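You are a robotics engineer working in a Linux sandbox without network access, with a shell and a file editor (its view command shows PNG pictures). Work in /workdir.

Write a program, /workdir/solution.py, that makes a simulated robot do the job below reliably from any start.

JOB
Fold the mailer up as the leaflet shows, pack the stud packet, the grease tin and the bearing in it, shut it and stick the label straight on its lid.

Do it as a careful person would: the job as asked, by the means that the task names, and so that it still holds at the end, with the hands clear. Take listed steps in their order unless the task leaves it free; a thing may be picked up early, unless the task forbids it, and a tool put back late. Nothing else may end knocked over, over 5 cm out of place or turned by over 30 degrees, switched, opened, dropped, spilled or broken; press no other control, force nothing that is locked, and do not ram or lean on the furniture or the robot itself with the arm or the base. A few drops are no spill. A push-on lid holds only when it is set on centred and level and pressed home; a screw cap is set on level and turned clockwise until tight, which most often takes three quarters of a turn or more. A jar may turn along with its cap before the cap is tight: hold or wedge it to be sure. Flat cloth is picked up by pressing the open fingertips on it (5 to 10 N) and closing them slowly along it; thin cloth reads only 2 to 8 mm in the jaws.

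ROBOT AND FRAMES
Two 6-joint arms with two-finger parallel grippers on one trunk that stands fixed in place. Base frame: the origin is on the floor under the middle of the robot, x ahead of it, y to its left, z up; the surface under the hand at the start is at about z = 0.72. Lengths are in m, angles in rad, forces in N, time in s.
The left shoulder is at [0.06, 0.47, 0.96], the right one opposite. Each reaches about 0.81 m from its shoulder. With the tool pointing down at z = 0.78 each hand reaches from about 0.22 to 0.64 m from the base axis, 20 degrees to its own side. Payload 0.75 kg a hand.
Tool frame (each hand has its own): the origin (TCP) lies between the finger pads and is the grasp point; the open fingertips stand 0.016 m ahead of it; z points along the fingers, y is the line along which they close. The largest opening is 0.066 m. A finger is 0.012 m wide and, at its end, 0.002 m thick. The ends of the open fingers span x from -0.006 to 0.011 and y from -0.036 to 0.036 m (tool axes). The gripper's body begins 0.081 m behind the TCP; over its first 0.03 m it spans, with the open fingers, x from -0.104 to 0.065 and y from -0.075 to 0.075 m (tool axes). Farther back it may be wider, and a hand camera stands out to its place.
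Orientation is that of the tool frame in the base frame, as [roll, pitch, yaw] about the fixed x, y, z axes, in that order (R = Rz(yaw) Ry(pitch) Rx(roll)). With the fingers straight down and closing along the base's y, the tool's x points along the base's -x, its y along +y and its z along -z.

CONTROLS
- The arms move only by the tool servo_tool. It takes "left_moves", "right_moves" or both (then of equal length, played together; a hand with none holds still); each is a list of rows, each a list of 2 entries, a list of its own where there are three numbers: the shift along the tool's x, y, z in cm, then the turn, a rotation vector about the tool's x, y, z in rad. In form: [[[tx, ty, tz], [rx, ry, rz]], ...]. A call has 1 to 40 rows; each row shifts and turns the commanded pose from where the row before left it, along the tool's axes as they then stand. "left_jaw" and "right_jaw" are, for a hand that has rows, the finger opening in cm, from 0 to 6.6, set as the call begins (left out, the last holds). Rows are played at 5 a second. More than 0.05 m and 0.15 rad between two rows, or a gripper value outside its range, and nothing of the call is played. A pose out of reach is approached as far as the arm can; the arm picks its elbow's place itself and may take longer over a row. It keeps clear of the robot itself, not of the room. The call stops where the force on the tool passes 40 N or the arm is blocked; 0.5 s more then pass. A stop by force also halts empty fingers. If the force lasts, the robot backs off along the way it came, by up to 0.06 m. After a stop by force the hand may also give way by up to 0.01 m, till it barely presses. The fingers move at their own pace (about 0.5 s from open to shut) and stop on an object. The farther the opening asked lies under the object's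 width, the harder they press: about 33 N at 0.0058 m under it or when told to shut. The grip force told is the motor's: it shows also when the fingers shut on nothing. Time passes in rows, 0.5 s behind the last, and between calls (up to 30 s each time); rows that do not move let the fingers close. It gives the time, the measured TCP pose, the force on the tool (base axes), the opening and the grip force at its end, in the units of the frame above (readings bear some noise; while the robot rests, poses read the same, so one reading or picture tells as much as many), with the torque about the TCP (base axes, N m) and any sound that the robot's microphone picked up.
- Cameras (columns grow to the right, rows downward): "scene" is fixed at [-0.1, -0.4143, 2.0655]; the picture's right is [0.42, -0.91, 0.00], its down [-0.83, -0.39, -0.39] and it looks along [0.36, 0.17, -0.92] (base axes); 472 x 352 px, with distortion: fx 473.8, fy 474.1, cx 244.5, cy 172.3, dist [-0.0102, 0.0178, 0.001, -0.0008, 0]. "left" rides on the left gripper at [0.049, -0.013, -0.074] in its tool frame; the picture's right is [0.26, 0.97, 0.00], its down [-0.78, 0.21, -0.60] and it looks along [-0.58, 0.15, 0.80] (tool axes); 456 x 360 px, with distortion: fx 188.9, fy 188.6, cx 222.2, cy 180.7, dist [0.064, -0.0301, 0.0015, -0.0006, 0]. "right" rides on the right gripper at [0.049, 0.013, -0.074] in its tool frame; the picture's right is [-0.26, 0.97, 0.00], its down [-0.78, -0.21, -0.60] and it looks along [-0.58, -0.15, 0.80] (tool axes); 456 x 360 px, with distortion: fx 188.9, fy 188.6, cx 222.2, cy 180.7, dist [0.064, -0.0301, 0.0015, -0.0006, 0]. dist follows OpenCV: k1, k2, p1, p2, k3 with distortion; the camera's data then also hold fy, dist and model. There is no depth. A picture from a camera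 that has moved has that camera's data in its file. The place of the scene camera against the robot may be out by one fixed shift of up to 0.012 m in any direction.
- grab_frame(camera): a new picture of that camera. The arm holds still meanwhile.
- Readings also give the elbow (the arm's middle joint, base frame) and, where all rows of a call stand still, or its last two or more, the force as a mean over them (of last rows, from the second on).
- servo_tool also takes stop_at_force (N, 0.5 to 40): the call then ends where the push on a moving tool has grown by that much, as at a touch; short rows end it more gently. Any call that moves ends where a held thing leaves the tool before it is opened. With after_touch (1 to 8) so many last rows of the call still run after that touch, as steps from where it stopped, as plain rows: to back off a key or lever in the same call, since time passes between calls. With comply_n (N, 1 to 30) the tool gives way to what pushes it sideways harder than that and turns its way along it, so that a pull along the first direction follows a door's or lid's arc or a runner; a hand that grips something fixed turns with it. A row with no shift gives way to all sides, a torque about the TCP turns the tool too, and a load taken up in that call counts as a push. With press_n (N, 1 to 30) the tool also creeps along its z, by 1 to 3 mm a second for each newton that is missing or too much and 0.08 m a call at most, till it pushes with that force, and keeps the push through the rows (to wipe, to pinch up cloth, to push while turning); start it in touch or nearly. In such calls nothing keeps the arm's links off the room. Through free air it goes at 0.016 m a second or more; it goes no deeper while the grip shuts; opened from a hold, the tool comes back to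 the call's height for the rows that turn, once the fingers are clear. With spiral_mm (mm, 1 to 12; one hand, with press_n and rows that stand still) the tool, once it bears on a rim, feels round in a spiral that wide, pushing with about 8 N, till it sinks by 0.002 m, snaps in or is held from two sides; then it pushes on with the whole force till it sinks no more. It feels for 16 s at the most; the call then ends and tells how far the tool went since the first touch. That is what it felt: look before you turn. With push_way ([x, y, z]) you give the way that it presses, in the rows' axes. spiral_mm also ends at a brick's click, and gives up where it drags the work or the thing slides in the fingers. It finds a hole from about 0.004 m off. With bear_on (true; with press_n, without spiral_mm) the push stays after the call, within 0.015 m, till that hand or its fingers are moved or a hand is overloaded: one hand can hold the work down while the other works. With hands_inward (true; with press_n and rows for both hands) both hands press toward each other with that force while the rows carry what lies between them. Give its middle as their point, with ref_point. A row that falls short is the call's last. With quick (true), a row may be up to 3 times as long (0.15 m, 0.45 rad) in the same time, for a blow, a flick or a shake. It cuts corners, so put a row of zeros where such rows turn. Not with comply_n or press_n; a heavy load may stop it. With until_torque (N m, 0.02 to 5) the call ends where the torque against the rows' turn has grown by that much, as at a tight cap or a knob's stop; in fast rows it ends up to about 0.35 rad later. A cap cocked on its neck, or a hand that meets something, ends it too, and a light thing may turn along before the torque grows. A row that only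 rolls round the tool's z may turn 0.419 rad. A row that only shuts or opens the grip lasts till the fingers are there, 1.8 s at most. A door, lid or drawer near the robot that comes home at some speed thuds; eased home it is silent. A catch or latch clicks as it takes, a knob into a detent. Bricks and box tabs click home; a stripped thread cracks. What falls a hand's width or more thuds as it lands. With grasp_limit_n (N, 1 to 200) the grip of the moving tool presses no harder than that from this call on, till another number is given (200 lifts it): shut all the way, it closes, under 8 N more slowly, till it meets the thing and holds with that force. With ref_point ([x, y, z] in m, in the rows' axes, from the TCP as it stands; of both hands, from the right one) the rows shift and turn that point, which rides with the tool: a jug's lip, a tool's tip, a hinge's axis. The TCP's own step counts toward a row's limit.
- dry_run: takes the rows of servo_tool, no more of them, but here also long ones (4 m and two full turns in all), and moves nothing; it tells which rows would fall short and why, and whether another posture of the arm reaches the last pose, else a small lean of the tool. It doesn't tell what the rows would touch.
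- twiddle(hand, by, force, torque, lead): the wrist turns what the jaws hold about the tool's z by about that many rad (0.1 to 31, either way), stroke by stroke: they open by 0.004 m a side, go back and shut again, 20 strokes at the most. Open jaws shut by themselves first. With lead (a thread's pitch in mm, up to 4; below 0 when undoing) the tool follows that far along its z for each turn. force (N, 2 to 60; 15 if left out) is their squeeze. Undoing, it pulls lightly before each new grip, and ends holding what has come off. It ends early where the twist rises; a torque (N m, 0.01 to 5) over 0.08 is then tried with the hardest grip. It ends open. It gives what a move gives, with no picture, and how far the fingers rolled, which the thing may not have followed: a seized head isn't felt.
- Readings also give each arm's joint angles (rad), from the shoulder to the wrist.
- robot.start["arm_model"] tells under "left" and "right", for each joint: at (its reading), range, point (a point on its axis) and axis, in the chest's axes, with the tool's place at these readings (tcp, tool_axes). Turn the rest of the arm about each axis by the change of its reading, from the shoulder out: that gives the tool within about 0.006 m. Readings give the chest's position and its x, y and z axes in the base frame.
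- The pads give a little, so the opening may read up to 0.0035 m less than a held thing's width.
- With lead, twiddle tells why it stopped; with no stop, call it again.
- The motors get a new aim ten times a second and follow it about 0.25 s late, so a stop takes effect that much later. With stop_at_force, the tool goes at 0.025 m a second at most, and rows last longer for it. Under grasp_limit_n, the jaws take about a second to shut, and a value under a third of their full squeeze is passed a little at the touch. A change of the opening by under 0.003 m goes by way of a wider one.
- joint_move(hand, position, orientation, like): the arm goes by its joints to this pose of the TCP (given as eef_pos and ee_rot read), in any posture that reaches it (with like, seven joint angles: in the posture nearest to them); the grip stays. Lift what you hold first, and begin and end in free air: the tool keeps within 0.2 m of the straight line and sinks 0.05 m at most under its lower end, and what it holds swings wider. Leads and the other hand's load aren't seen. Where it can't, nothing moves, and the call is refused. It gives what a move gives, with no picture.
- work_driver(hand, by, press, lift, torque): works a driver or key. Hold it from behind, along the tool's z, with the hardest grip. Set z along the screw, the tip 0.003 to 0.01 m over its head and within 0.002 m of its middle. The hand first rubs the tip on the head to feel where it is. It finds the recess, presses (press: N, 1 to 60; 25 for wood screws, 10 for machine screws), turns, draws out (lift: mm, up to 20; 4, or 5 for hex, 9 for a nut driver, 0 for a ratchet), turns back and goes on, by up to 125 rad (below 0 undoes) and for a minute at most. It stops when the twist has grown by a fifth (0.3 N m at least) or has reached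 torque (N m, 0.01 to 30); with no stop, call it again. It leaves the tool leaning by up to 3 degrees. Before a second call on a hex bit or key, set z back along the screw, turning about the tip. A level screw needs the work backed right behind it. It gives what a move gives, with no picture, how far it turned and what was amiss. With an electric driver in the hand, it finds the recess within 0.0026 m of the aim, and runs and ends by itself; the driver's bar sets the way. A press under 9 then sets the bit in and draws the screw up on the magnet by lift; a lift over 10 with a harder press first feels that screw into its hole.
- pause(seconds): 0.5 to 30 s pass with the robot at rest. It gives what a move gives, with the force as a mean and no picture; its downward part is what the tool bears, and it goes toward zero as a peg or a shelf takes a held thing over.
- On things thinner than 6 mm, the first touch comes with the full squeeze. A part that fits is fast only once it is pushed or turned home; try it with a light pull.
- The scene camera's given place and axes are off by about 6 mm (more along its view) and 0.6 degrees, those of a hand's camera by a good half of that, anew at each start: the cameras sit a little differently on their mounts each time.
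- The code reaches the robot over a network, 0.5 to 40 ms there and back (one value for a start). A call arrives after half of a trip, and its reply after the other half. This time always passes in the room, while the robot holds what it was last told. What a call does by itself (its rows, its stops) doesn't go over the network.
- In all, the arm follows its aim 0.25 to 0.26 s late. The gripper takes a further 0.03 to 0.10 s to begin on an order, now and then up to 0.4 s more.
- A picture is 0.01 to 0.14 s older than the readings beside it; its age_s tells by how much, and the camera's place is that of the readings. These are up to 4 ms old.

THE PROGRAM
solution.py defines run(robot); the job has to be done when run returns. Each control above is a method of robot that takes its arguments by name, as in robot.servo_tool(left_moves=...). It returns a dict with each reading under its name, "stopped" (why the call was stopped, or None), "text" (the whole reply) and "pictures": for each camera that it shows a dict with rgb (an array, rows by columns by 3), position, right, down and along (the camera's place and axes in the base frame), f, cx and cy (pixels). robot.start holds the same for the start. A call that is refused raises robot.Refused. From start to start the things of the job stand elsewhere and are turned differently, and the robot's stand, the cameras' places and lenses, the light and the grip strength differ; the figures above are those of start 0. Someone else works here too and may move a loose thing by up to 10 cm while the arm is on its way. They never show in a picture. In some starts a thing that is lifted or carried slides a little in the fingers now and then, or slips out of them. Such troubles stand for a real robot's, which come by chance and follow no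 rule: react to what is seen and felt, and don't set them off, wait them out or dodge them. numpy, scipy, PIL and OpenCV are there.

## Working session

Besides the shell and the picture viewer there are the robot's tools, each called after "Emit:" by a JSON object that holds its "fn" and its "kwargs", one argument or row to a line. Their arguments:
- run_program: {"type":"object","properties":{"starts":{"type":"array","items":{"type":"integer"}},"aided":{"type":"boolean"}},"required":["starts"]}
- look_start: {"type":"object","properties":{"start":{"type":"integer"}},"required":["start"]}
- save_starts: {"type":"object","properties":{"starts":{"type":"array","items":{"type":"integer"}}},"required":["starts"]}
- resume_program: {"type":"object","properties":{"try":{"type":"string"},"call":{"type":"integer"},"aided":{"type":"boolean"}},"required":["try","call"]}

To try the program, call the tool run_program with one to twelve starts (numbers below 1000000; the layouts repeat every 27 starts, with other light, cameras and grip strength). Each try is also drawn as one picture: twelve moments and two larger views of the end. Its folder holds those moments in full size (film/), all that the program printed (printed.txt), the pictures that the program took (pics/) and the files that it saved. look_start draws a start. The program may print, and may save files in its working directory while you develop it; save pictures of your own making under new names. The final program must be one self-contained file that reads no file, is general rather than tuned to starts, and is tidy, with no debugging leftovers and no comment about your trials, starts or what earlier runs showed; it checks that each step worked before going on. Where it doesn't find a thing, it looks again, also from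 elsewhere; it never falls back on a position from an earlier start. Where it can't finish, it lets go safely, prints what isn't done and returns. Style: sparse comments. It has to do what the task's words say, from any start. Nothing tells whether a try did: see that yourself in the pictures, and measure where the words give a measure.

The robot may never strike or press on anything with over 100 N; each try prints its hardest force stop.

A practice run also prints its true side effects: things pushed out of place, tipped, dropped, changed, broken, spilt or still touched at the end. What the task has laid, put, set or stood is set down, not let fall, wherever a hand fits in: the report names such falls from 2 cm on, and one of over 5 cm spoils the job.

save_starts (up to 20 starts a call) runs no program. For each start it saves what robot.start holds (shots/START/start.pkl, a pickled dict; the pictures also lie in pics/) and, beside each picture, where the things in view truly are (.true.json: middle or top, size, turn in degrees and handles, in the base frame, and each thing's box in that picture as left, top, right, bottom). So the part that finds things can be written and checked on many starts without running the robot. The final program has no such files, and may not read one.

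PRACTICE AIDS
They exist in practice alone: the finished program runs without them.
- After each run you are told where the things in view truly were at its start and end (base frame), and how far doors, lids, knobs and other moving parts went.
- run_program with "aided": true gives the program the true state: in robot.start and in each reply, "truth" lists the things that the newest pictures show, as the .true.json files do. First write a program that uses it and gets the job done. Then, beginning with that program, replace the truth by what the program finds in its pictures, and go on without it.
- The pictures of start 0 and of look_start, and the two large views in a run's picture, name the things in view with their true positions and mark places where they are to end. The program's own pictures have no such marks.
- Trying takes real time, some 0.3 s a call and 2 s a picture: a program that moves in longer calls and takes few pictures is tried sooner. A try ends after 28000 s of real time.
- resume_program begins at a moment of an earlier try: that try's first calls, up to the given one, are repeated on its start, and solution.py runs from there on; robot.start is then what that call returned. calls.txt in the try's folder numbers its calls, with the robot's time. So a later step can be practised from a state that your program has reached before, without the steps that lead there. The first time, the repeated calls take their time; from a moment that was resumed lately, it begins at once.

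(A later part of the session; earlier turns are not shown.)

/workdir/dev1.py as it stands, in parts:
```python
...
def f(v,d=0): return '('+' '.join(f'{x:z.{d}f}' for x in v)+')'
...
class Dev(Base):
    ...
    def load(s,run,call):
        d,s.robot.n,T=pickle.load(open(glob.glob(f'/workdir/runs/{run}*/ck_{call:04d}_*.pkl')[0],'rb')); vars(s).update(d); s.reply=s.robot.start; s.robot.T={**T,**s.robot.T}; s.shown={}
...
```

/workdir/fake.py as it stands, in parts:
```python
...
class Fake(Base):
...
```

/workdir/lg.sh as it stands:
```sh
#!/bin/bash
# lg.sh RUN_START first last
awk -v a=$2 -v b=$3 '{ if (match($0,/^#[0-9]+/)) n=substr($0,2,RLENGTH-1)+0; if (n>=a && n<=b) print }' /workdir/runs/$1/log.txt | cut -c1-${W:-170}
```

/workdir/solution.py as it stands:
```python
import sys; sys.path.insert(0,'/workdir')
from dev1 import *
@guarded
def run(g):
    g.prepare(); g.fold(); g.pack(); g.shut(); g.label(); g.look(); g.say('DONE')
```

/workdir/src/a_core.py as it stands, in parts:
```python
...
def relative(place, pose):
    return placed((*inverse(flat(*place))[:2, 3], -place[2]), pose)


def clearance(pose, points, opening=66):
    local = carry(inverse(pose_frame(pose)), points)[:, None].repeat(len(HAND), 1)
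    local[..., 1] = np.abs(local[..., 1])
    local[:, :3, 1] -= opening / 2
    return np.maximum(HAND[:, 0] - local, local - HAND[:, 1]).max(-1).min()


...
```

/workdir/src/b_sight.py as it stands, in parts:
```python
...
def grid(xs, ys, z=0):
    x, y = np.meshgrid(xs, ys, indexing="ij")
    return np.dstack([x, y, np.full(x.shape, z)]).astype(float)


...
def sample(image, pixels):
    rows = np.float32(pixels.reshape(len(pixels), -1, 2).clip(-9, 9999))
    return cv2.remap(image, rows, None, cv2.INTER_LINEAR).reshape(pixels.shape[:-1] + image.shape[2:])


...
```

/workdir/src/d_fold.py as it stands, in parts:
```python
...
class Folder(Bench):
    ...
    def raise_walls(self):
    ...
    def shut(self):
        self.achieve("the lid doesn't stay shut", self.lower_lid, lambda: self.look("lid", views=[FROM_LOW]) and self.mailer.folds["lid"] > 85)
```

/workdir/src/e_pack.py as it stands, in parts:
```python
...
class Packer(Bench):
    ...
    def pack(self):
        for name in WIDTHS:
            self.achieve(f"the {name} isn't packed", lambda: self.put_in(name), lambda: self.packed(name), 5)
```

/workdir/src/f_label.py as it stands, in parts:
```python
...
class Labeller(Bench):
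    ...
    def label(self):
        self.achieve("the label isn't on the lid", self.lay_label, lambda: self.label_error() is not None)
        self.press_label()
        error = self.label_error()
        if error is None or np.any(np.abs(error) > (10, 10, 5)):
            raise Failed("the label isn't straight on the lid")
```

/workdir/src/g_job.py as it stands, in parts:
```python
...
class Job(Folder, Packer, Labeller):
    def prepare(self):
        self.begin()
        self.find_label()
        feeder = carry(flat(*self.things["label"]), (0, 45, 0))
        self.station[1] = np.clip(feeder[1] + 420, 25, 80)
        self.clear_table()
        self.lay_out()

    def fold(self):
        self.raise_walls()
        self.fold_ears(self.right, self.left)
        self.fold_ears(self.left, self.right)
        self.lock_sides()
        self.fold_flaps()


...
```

View /workdir/v/a.png

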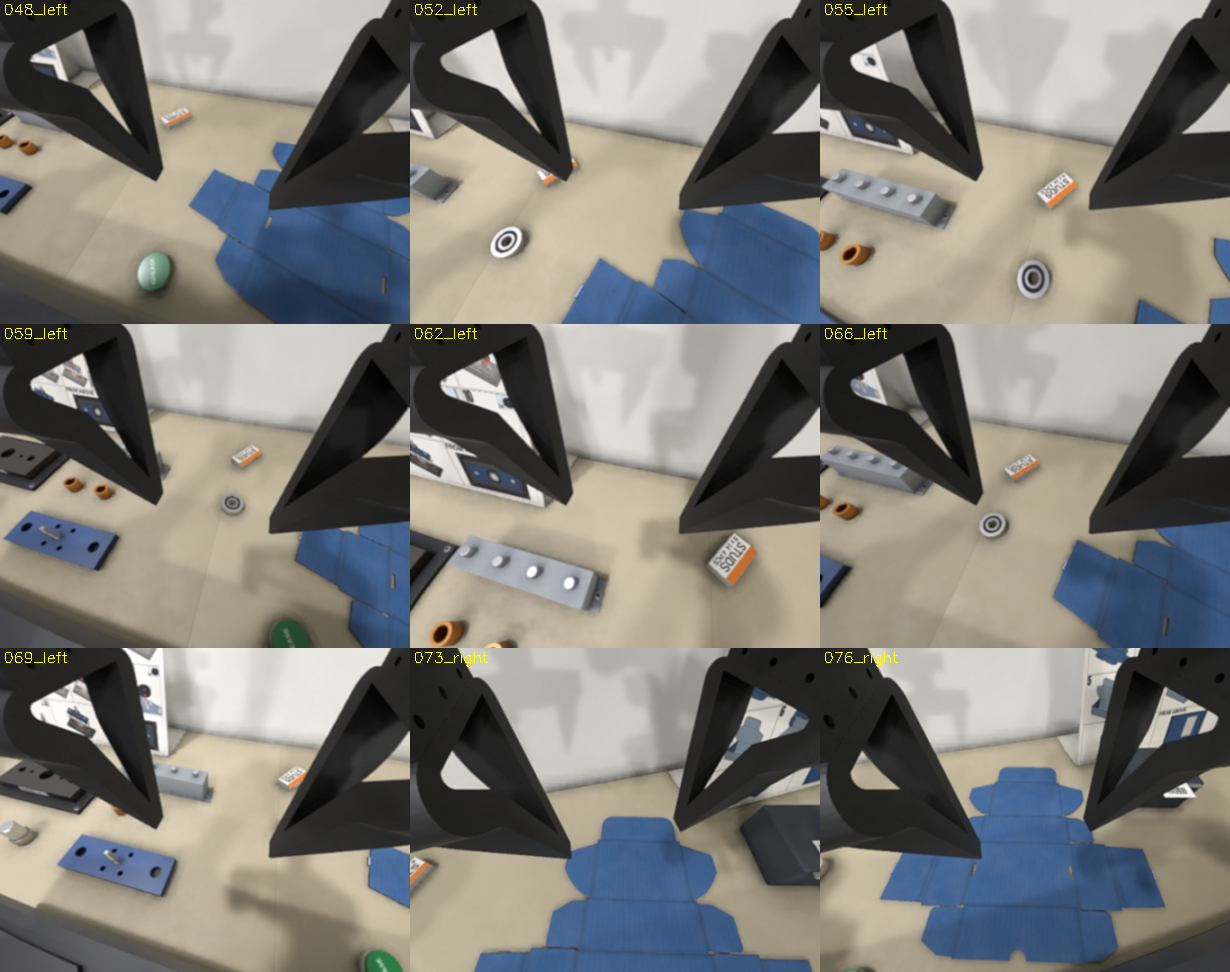

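```bash
cd /workdir && cat > /tmp/c.py <<'E'
import sys; sys.path.insert(0,'/workdir')
from off import *
np.set_printoptions(precision=2)
s=load('/workdir/runs/062_start20/pics/048_left.png')
c=np.array([456-155/.9,360-272/.9])
for d in range(-22,23,4): print(d,sample(s.rgb,np.array([c+(d,0)]))[0], sample(s.rgb,np.array([c+(0,d)]))[0])
s=load('/workdir/runs/062_start20/pics/059_left.png'); print(sample(s.rgb,np.array([[456-280/.9,360-(632-324)/.9]])))
E
python3 /tmp/c.py; cat fake.py dry.py ed.py; ls -d runs/060_*; python3 -c "
import sys; sys.path.insert(0,'/workdir')
from dev1 import *
d=pickle.load(open('/workdir/runs/060_start7/S.pkl','rb')); print(type(d),len(d),[type(x) for x in d])"
```

```text
-22 [0.46 0.45 0.44] [0.2  0.23 0.2 ]
-18 [0.33 0.38 0.35] [0.33 0.55 0.48]
-14 [0.5  0.76 0.68] [0.53 0.73 0.7 ]
-10 [0.54 0.8  0.74] [0.76 0.94 0.97]
-6 [0.61 0.86 0.84] [0.81 1.   1.05]
-2 [0.73 0.96 0.98] [0.93 1.12 1.19]
2 [0.97 1.15 1.24] [0.89 1.09 1.15]
6 [0.92 1.12 1.19] [0.91 1.12 1.18]
10 [1.05 1.24 1.35] [0.95 1.17 1.24]
14 [1.18 1.35 1.51] [0.87 1.1  1.14]
18 [1.05 1.2  1.31] [0.77 1.02 1.03]
22 [0.8 0.8 0.8] [0.68 0.79 0.77]
[[0.21 0.48 0.34]]
"""ideal robot for dry runs: reach, joint rates, room clearance, swept volume"""
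import sys; sys.path.insert(0,'/workdir')
from dev1 import *
import off,lay
ROOMP=np.vstack([grid([STAND_X],np.arange(-600,601,10),z).reshape(-1,3) for z in (53,73,93,113)])
WALLP=np.vstack([grid([655],np.arange(-600,601,20),z).reshape(-1,3) for z in range(0,300,20)])
import e_pack; e_pack.spot=lambda *a:(1,np.zeros(3))
class Fake(Base):
    def __init__(s,st):
        class R: start=off.start(st); Refused=KeyError
        super().__init__(R); s.T=lay.truth(st); s.rows=0; s.trace=[]; s.n=0; s.pics=0; s.notes=[]
    def call(s,control,**k):
        s.n+=1; s.clicks+=1; s.rows+=2.5+max(len(k.get(h+'_moves',[])) for h in ('left','right'))+5*k.get('seconds',0)
        for a in s.arms:
            a.q=a.aim_q
            if a.name+'_jaw' in k: a.opening={5:58,0:38}.get(k[a.name+'_jaw'],10*k[a.name+'_jaw'])
        s.reply={'stopped':None,'text':''}; return s.reply
    def move(s,paths,pace=30,jaws=None,**k):
        who='/'.join(x.name for x in traceback.extract_stack()[1:-1] if x.name not in ('go','work','both','achieve','step','<lambda>','grip','shoot'))
        for a,j in (jaws or {}).items(): a.jaw=j
        if paths:
            try: pl=s.plan({a:poses(p) for a,p in paths.items()},pace)
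            except Failed as e: print('FAIL',who,e); raise
            for a,rows in pl.items():
                q0=a.aim_q
                for p,q in rows: s.trace.append((who,a.name,p,q,np.abs(q-q0).max(),getattr(a,'jaw',66))); q0=q
        return super().move(paths,pace,jaws,**k)
    def shoot(s,*a): s.pics+=len(a); return [None]
    def look(s,*h,**k):
        m=s.mailer; m.hunt=m.gauge=lambda *a:None; m.fit=lambda *a:1
        return super().look(*h,**k)
    def calibrate(s,place,lift):
        for v in VIEWS: s.both(raised(v,lift),place=place)
        if lift: s.mailer.place=lay.xy(s.T['mailer'])
    def notice(s,shot,name,xs,ys):
        if name not in s.things: s.things[name]=lay.xy(s.T[name])
        return True
    def measure_label(s): s.travel(s.right, placed(s.things['label'], (0, -10, 150, 0, 0, 90))); return 75
    def label_on(s,p): return np.zeros(3)
    def recover(s): traceback.print_exc(limit=0); raise SystemExit
    def pick(s,n,l): r=super().pick(n,l); s.notes.append(n[:2]+r[0].name[0]+f((r[1],r[0].aim[5]))); return r
    def park(s,n): super().park(n); s.notes.append('>'+f(s.things[n][1:]))
    def report(s):
        W={}
        for who,h,p,q,d,j in s.trace: W.setdefault((who,h),[]).append((clearance(p,STAND,j),clearance(p,WALLP,j),np.degrees(q[4]),175-np.degrees(np.abs(q[[3,5]]).max()),-np.degrees(d),np.degrees(q[2])))
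        for k,v in W.items():
            m=np.min(v,0)
            if (m<(6,8,13,12,-30,20)).any(): print(k,'stand,wall,q4,limit,-step,q2',f(m))
        print('time',s.rows/5,'calls',s.n,'pics',s.pics)
from fake import *
for st in map(int,sys.argv[2:]) if sys.argv[2:] else range(27):
    g=Fake(st); t=time.time()
    try:
        g.prepare()
        if sys.argv[1]=='all': g.fold()
        else: g.mailer.folds.update(back=87,front=87,tuck=64)
        g.pack(); g.shut(); g.label(); g.both(raised(WATCH, 50))
    except (SystemExit,Failed) as e: print('EXC',e)
    print(st,*g.notes,round(time.time()-t)); g.report()
def sub(p,*pairs):
    s=open(p).read()
    for a,b in pairs:
        assert a in s,(p,a); s=s.replace(a,b)
    open(p,'w').write(s)
def cut(p,a,b,new):
    s=open(p).read(); i=s.index(a); j=s.index(b,i+1) if b else len(s); open(p,'w').write(s[:i]+new+s[j:])
runs/060_start1
runs/060_start14
runs/060_start20
runs/060_start24
runs/060_start26
runs/060_start5
runs/060_start7
runs/060_start8
<class 'tuple'> 2 [<class 'list'>, <class 'dict'>]
```

```bash
cd /workdir && export W=110; echo FAIL; ./lg.sh 062_start7 277 284; ./lg.sh 062_start7 288 293;  ./lg.sh 062_start24 292 299; ./lg.sh 062_start25 272 279; ./lg.sh 062_start25 317 322; echo OK;  ./lg.sh 062_start7 305 312; ./lg.sh 062_start24 304 311; ./lg.sh 062_start25 334 341
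```

```text
FAIL
#277 L(-186 -22 10) e(-1 0 3) F(0 1 1) M(-1 -1 0) lfe=80 
#278 L(-185 -22 4) e(-3 -3 -1) F(-3 -3 9) M(-1 -1 0) 
#279 L(-185 -22 4) e(-4 -4 -2) F(2 2 1) M(-1 -1 0) 
#280 L(-185 -22 2) e(-7 -4 -1) F(-6 -6 16) M(-1 -2 0) 
#281 L(-185 -22 2) e(-3 -4 -2) F(-3 -3 14) o56 M(-1 -2 0) 
#282 L(-180 -22 20) e(-1 -4 -3) F(-4 -3 8) o50 M(-1 -2 -1) lfe=91 
#283 L(-180 -22 21) e(-5 -2 1) F(-5 -1 0) o65 M(0 -1 -1) lfe=96 
#284 L(-186 -22 63) e(0 2 4) F(2 3 -2) M(0 -1 -1) 
#288 L(-186 -22 10) e(0 -1 3) F(1 0 1) M(-1 -1 -1) lfe=92 
#289 L(-185 -22 4) e(-3 -4 -1) F(-3 -3 6) M(-1 -1 -1) 
#290 L(-185 -22 4) e(-3 -5 -2) F(1 1 2) M(-1 -1 -1) 
#291 L(-185 -22 2) e(-7 -5 -2) F(-6 -5 17) M(-1 -1 -1) 
#292 L(-185 -22 2) e(-7 -4 -2) F(-2 0 8) M(-1 -1 -1) 
#293 L(-185 -22 2) e(-5 -5 -1) F(2 1 1) o52 M(-1 -1 -1) 
RECOVER#293 Failed("the finger missed the flap's edge") ['step:85', 'pinch_up:78']
#292 R(186 -22 10) e(2 0 1) F(-1 1 2) M(0 1 0) 
#293 R(185 -22 4) e(4 0 -1) F(4 -3 12) M(0 1 0) 
#294 R(185 -22 4) e(4 1 -2) F(-1 3 5) M(-1 0 0) 
#295 R(185 -22 2) e(4 0 -2) F(6 -4 18) o65 M(-1 0 0) 
#296 R(185 -22 2) e(0 1 -1) F(2 -1 14) o55 M(0 0 0) 
#297 R(180 -22 20) e(-1 1 -4) F(6 0 14) o49 M(0 0 0) rfe=90 
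#298 R(180 -22 21) e(0 3 0) F(-1 3 2) o65 M(-5 -3 1) rfe=92 
#299 R(186 -22 63) e(-1 2 1) F(-4 4 -2) M(-6 -3 1) rfe=87 
#272 R(186 -22 10) e(0 1 1) F(0 1 2) M(0 0 1) 
#273 R(185 -22 4) e(1 -1 -1) F(4 -2 12) M(0 0 1) 
#274 R(185 -22 4) e(3 -1 -2) F(-2 3 4) M(0 0 1) 
#275 R(185 -22 2) e(3 -1 -2) F(7 -5 18) M(0 0 1) 
#276 R(185 -22 2) e(0 0 -2) F(3 -2 18) o58 M(1 0 1) 
#277 R(180 -22 20) e(-2 -1 -4) F(3 -2 12) o49 M(1 0 1) fw=67 rfe=94 
#278 R(180 -22 21) e(0 0 1) F(3 -2 0) M(-1 -1 1) fw=70 rfe=99 
#279 R(186 -22 63) e(0 1 0) F(-4 3 -3) M(-1 -1 1) rfe=89 
#317 L(-186 -22 10) e(-1 -1 2) F(0 0 2) M(-2 0 0) 
#318 L(-185 -22 4) e(-3 -1 -1) F(-3 -2 9) M(-2 0 0) 
#319 L(-185 -22 4) e(-4 -2 -2) F(3 2 3) M(-2 0 0) 
#320 L(-185 -22 2) e(-5 -2 -2) F(-7 -6 18) M(-2 -1 0) 
#321 L(-185 -22 2) e(-5 -2 -2) F(1 2 7) M(-2 -1 0) 
#322 L(-185 -22 2) e(-3 -2 -2) F(1 2 6) o53 M(-3 -1 0) 
RECOVER#322 Failed("the finger missed the flap's edge") ['step:85', 'pinch_up:78']
OK
#305 L(-186 -22 10) e(-1 0 -1) F(0 1 2) M(0 -2 -1) lbe=77 
#306 L(-185 -22 4) e(-1 0 -1) F(-4 -4 13) M(0 -2 -1) 
#307 L(-185 -22 4) e(-2 -2 -2) F(2 2 4) M(-1 -3 -1) 
#308 L(-185 -22 2) e(-3 -2 -2) F(-6 -6 19) M(-1 -3 -1) 
#309 L(-185 -22 2) e(-1 -2 -2) F(-4 -3 17) o59 M(-1 -3 -1) 
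#310 L(-180 -22 20) e(-2 -1 -1) F(-4 -3 18) o56 M(-1 -3 -1) lfe=98 liw=36 
#311 L(-180 -22 21) e(-2 1 1) F(0 -1 1) M(3 -3 -1) liw=13 
#312 L(-186 -22 63) e(1 1 0) F(3 4 -2) M(4 -3 -1) lfe=93 
#304 R(185 -22 10) e(2 -1 -1) F(1 0 1) M(0 0 0) 
#305 R(185 -22 4) e(1 -1 -1) F(5 -3 11) M(0 0 0) 
#306 R(185 -22 4) e(3 -2 -2) F(-3 2 6) M(1 -1 0) 
#307 R(185 -22 2) e(2 -2 -2) F(5 -5 18) M(1 -1 0) 
#308 R(185 -22 2) e(0 -1 -2) F(3 -2 17) o59 M(1 -1 0) 
#309 R(180 -22 20) e(1 -1 -1) F(7 -3 18) o56 M(1 -1 0) rfe=94 riw=34 rwt=3 
#310 R(180 -22 21) e(1 1 1) F(3 -1 1) M(0 -1 0) rfe=101 riw=11 rwt=-0 
#311 R(185 -22 63) e(-2 0 0) F(-3 3 -2) M(0 -2 0) rfe=87 
#334 L(-186 -22 10) e(1 0 0) F(1 0 2) M(-1 0 0) lbe=63 
#335 L(-185 -22 4) e(0 0 -1) F(-3 -3 10) M(-1 0 0) 
#336 L(-185 -22 4) e(-2 -1 -2) F(2 3 3) M(-2 -1 0) 
#337 L(-185 -22 2) e(-2 -1 -2) F(-6 -4 18) M(-2 -1 0) 
#338 L(-185 -22 2) e(0 0 -2) F(-3 -3 17) o60 M(-3 -1 0) 
#339 L(-180 -22 20) e(-2 0 -1) F(-5 -3 18) o56 M(-3 -1 0) lfe=101 liw=36 lwt=2 
#340 L(-180 -22 21) e(-2 1 1) F(-2 -1 1) M(1 0 0) lfe=103 liw=12 lwt=-0 
#341 L(-186 -22 63) e(0 2 0) F(3 3 -1) M(2 0 0) lfe=94 
```

```bash
cd /workdir && cat > /tmp/q.py <<'E'
import sys; sys.path.insert(0,'/workdir')
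from fake import *
g=Fake(int(sys.argv[1])); g.prepare(); g.trace.clear(); g.fold(); g.pack(); g.shut(); g.label()
W={}
for who,h,p,q,d,j in g.trace: W.setdefault((who,h),[]).append((np.degrees(q[4]),np.degrees(d),p,q))
for k,v in W.items():
    m=min(v,key=lambda x:x[0])
    if m[0]<24: print(k,round(m[0]),'step',round(max(x[1] for x in v)),f(m[2][:6]),f(np.degrees(m[3])))
E
python3 /tmp/q.py 0; python3 /tmp/q.py 7;  python3 - <<'E'
import sys; sys.path.insert(0,'/workdir')
from dev1 import *
for s in (0,7,14,24,25):
    d=pickle.load(open(sorted(glob.glob(f'/workdir/runs/062_start{s}/ck*'))[-1],'rb'))[0]
    print(s,*[f(np.degrees(a.errors[:6]),1) for a in d['arms']])
E
sed -n '235,236p' runs/062_start24/calls.txt | cut -c1-300
```

```text
('fold/raise_walls/push_front', 'left') 22 step 9 (282 45 25 13 -15 -90) (65 34 106 -14 22 -13)
('fold/raise_walls/push_front', 'left') 16 step 10 (282 94 25 13 -15 -90) (62 29 116 -15 16 -14)
('fold/lock_sides/roll_side', 'left') 21 step 7 (369 156 28 13 -10 -180) (47 29 114 -7 21 -126)
('pack/put_in', 'left') 22 step 12 (347 277 66 20 0 -180) (43 13 135 -38 22 -103)
0 (0.2 -0.2 -0.4 -0.1 -0.4 1.4) (0.2 0.6 0.1 -1.2 -0.5 -0.3)
7 (0.3 -0.1 -0.6 -2.4 1.9 -2.4) (0.6 0.0 0.8 -0.7 -2.8 1.8)
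14 (0.2 0.2 0.0 -0.7 -3.6 -1.4) (-0.2 0.2 -0.1 0.9 -3.3 -0.7)
24 (0.0 -0.5 0.2 0.8 0.2 -4.5) (0.7 0.2 0.3 -3.2 0.8 -0.4)
25 (0.4 0.5 -0.2 -0.4 -2.0 -1.9) (-0.3 0.1 0.1 0.1 0.2 0.2)
235 421.9 s servo_tool
236 422.6 s servo_tool
```

```bash
cd /workdir && cat > /tmp/q.py <<'E'
import sys; sys.path.insert(0,'/workdir')
from fake import *
g=Fake(int(sys.argv[1])); g.prepare(); g.trace.clear(); g.raise_walls()
T=[t for t in g.trace if t[0].endswith('carry_back') and t[1]=='left']
for who,h,p,q,d,j in T[-66::4]: print(f(relative(NEAR_STATION,p)[:6]),f(np.degrees(q)),round(np.degrees(d)), round(clearance(p,grid(range(200,650,8),range(0,600,8)).reshape(-1,3),j)))
print(np.degrees(g.left.limits))
E
python3 /tmp/q.py 24; sed -n '230,236p' runs/062_start24/calls.txt;  sed -n '178,182p' runs/062_start0/calls.txt; ./lg.sh 062_start0 179 181
```

```text
(-110 -6 112 84 -12 142) (16 43 124 96 84 -17) 2 11
(-109 -30 96 78 -15 125) (17 41 127 94 78 -32) 5 16
(-109 -30 96 78 -15 125) (17 41 127 94 78 -32) 5 16
(-110 -6 112 84 -12 142) (16 43 124 96 84 -17) 2 11
(-110 12 120 88 -8 155) (15 44 123 99 86 -7) 3 10
(-110 31 124 90 -2 169) (15 44 122 103 87 4) 3 11
(-110 50 126 90 5 183) (15 44 121 107 86 14) 3 16
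(-110 69 125 88 11 197) (15 44 121 111 83 25) 3 13
(-170 79 123 87 13 204) (4 43 122 102 84 29) 5 13
(-174 73 126 81 12 179) (4 38 125 99 79 8) 5 23
(-179 67 130 75 10 154) (4 33 126 96 73 -12) 5 33
(-184 61 133 70 9 130) (4 28 128 91 68 -31) 5 58
(-189 55 136 64 7 105) (4 23 128 86 63 -49) 4 74
(-194 49 139 58 5 80) (6 19 129 80 58 -66) 4 74
(-199 43 143 53 4 56) (7 15 128 73 55 -83) 4 71
(-204 37 146 47 2 31) (9 11 128 65 52 -98) 4 79
(-209 31 149 41 0 6) (11 9 127 56 51 -113) 4 96
[[-175.  175.]
 [-104.   70.]
 [   2.  178.]
 [-175.  175.]
 [-105.  126.]
 [-175.  175.]]
230 400.4 s servo_tool
231 410.9 s pause
232 416.3 s servo_tool
233 417.3 s servo_tool
234 420.6 s servo_tool
235 421.9 s servo_tool
236 422.6 s servo_tool
178 338.2 s servo_tool
179 345.7 s servo_tool
180 346.9 s servo_tool
181 353.1 s servo_tool
182 354.0 s servo_tool
#179 L(-210 30 150) e(0 0 1) F(0 -1 -2) o40 M(0 -3 0) 
#180 R(185 0 64) e(-2 0 -2) F(-1 0 -2) M(1 -3 0) 
#181 L(-190 0 150) e(1 -1 3) F(-1 -2 -2) R(190 0 150) e(-1 1 -2) F(-1 0 -2) M(1 -3 0) 
```

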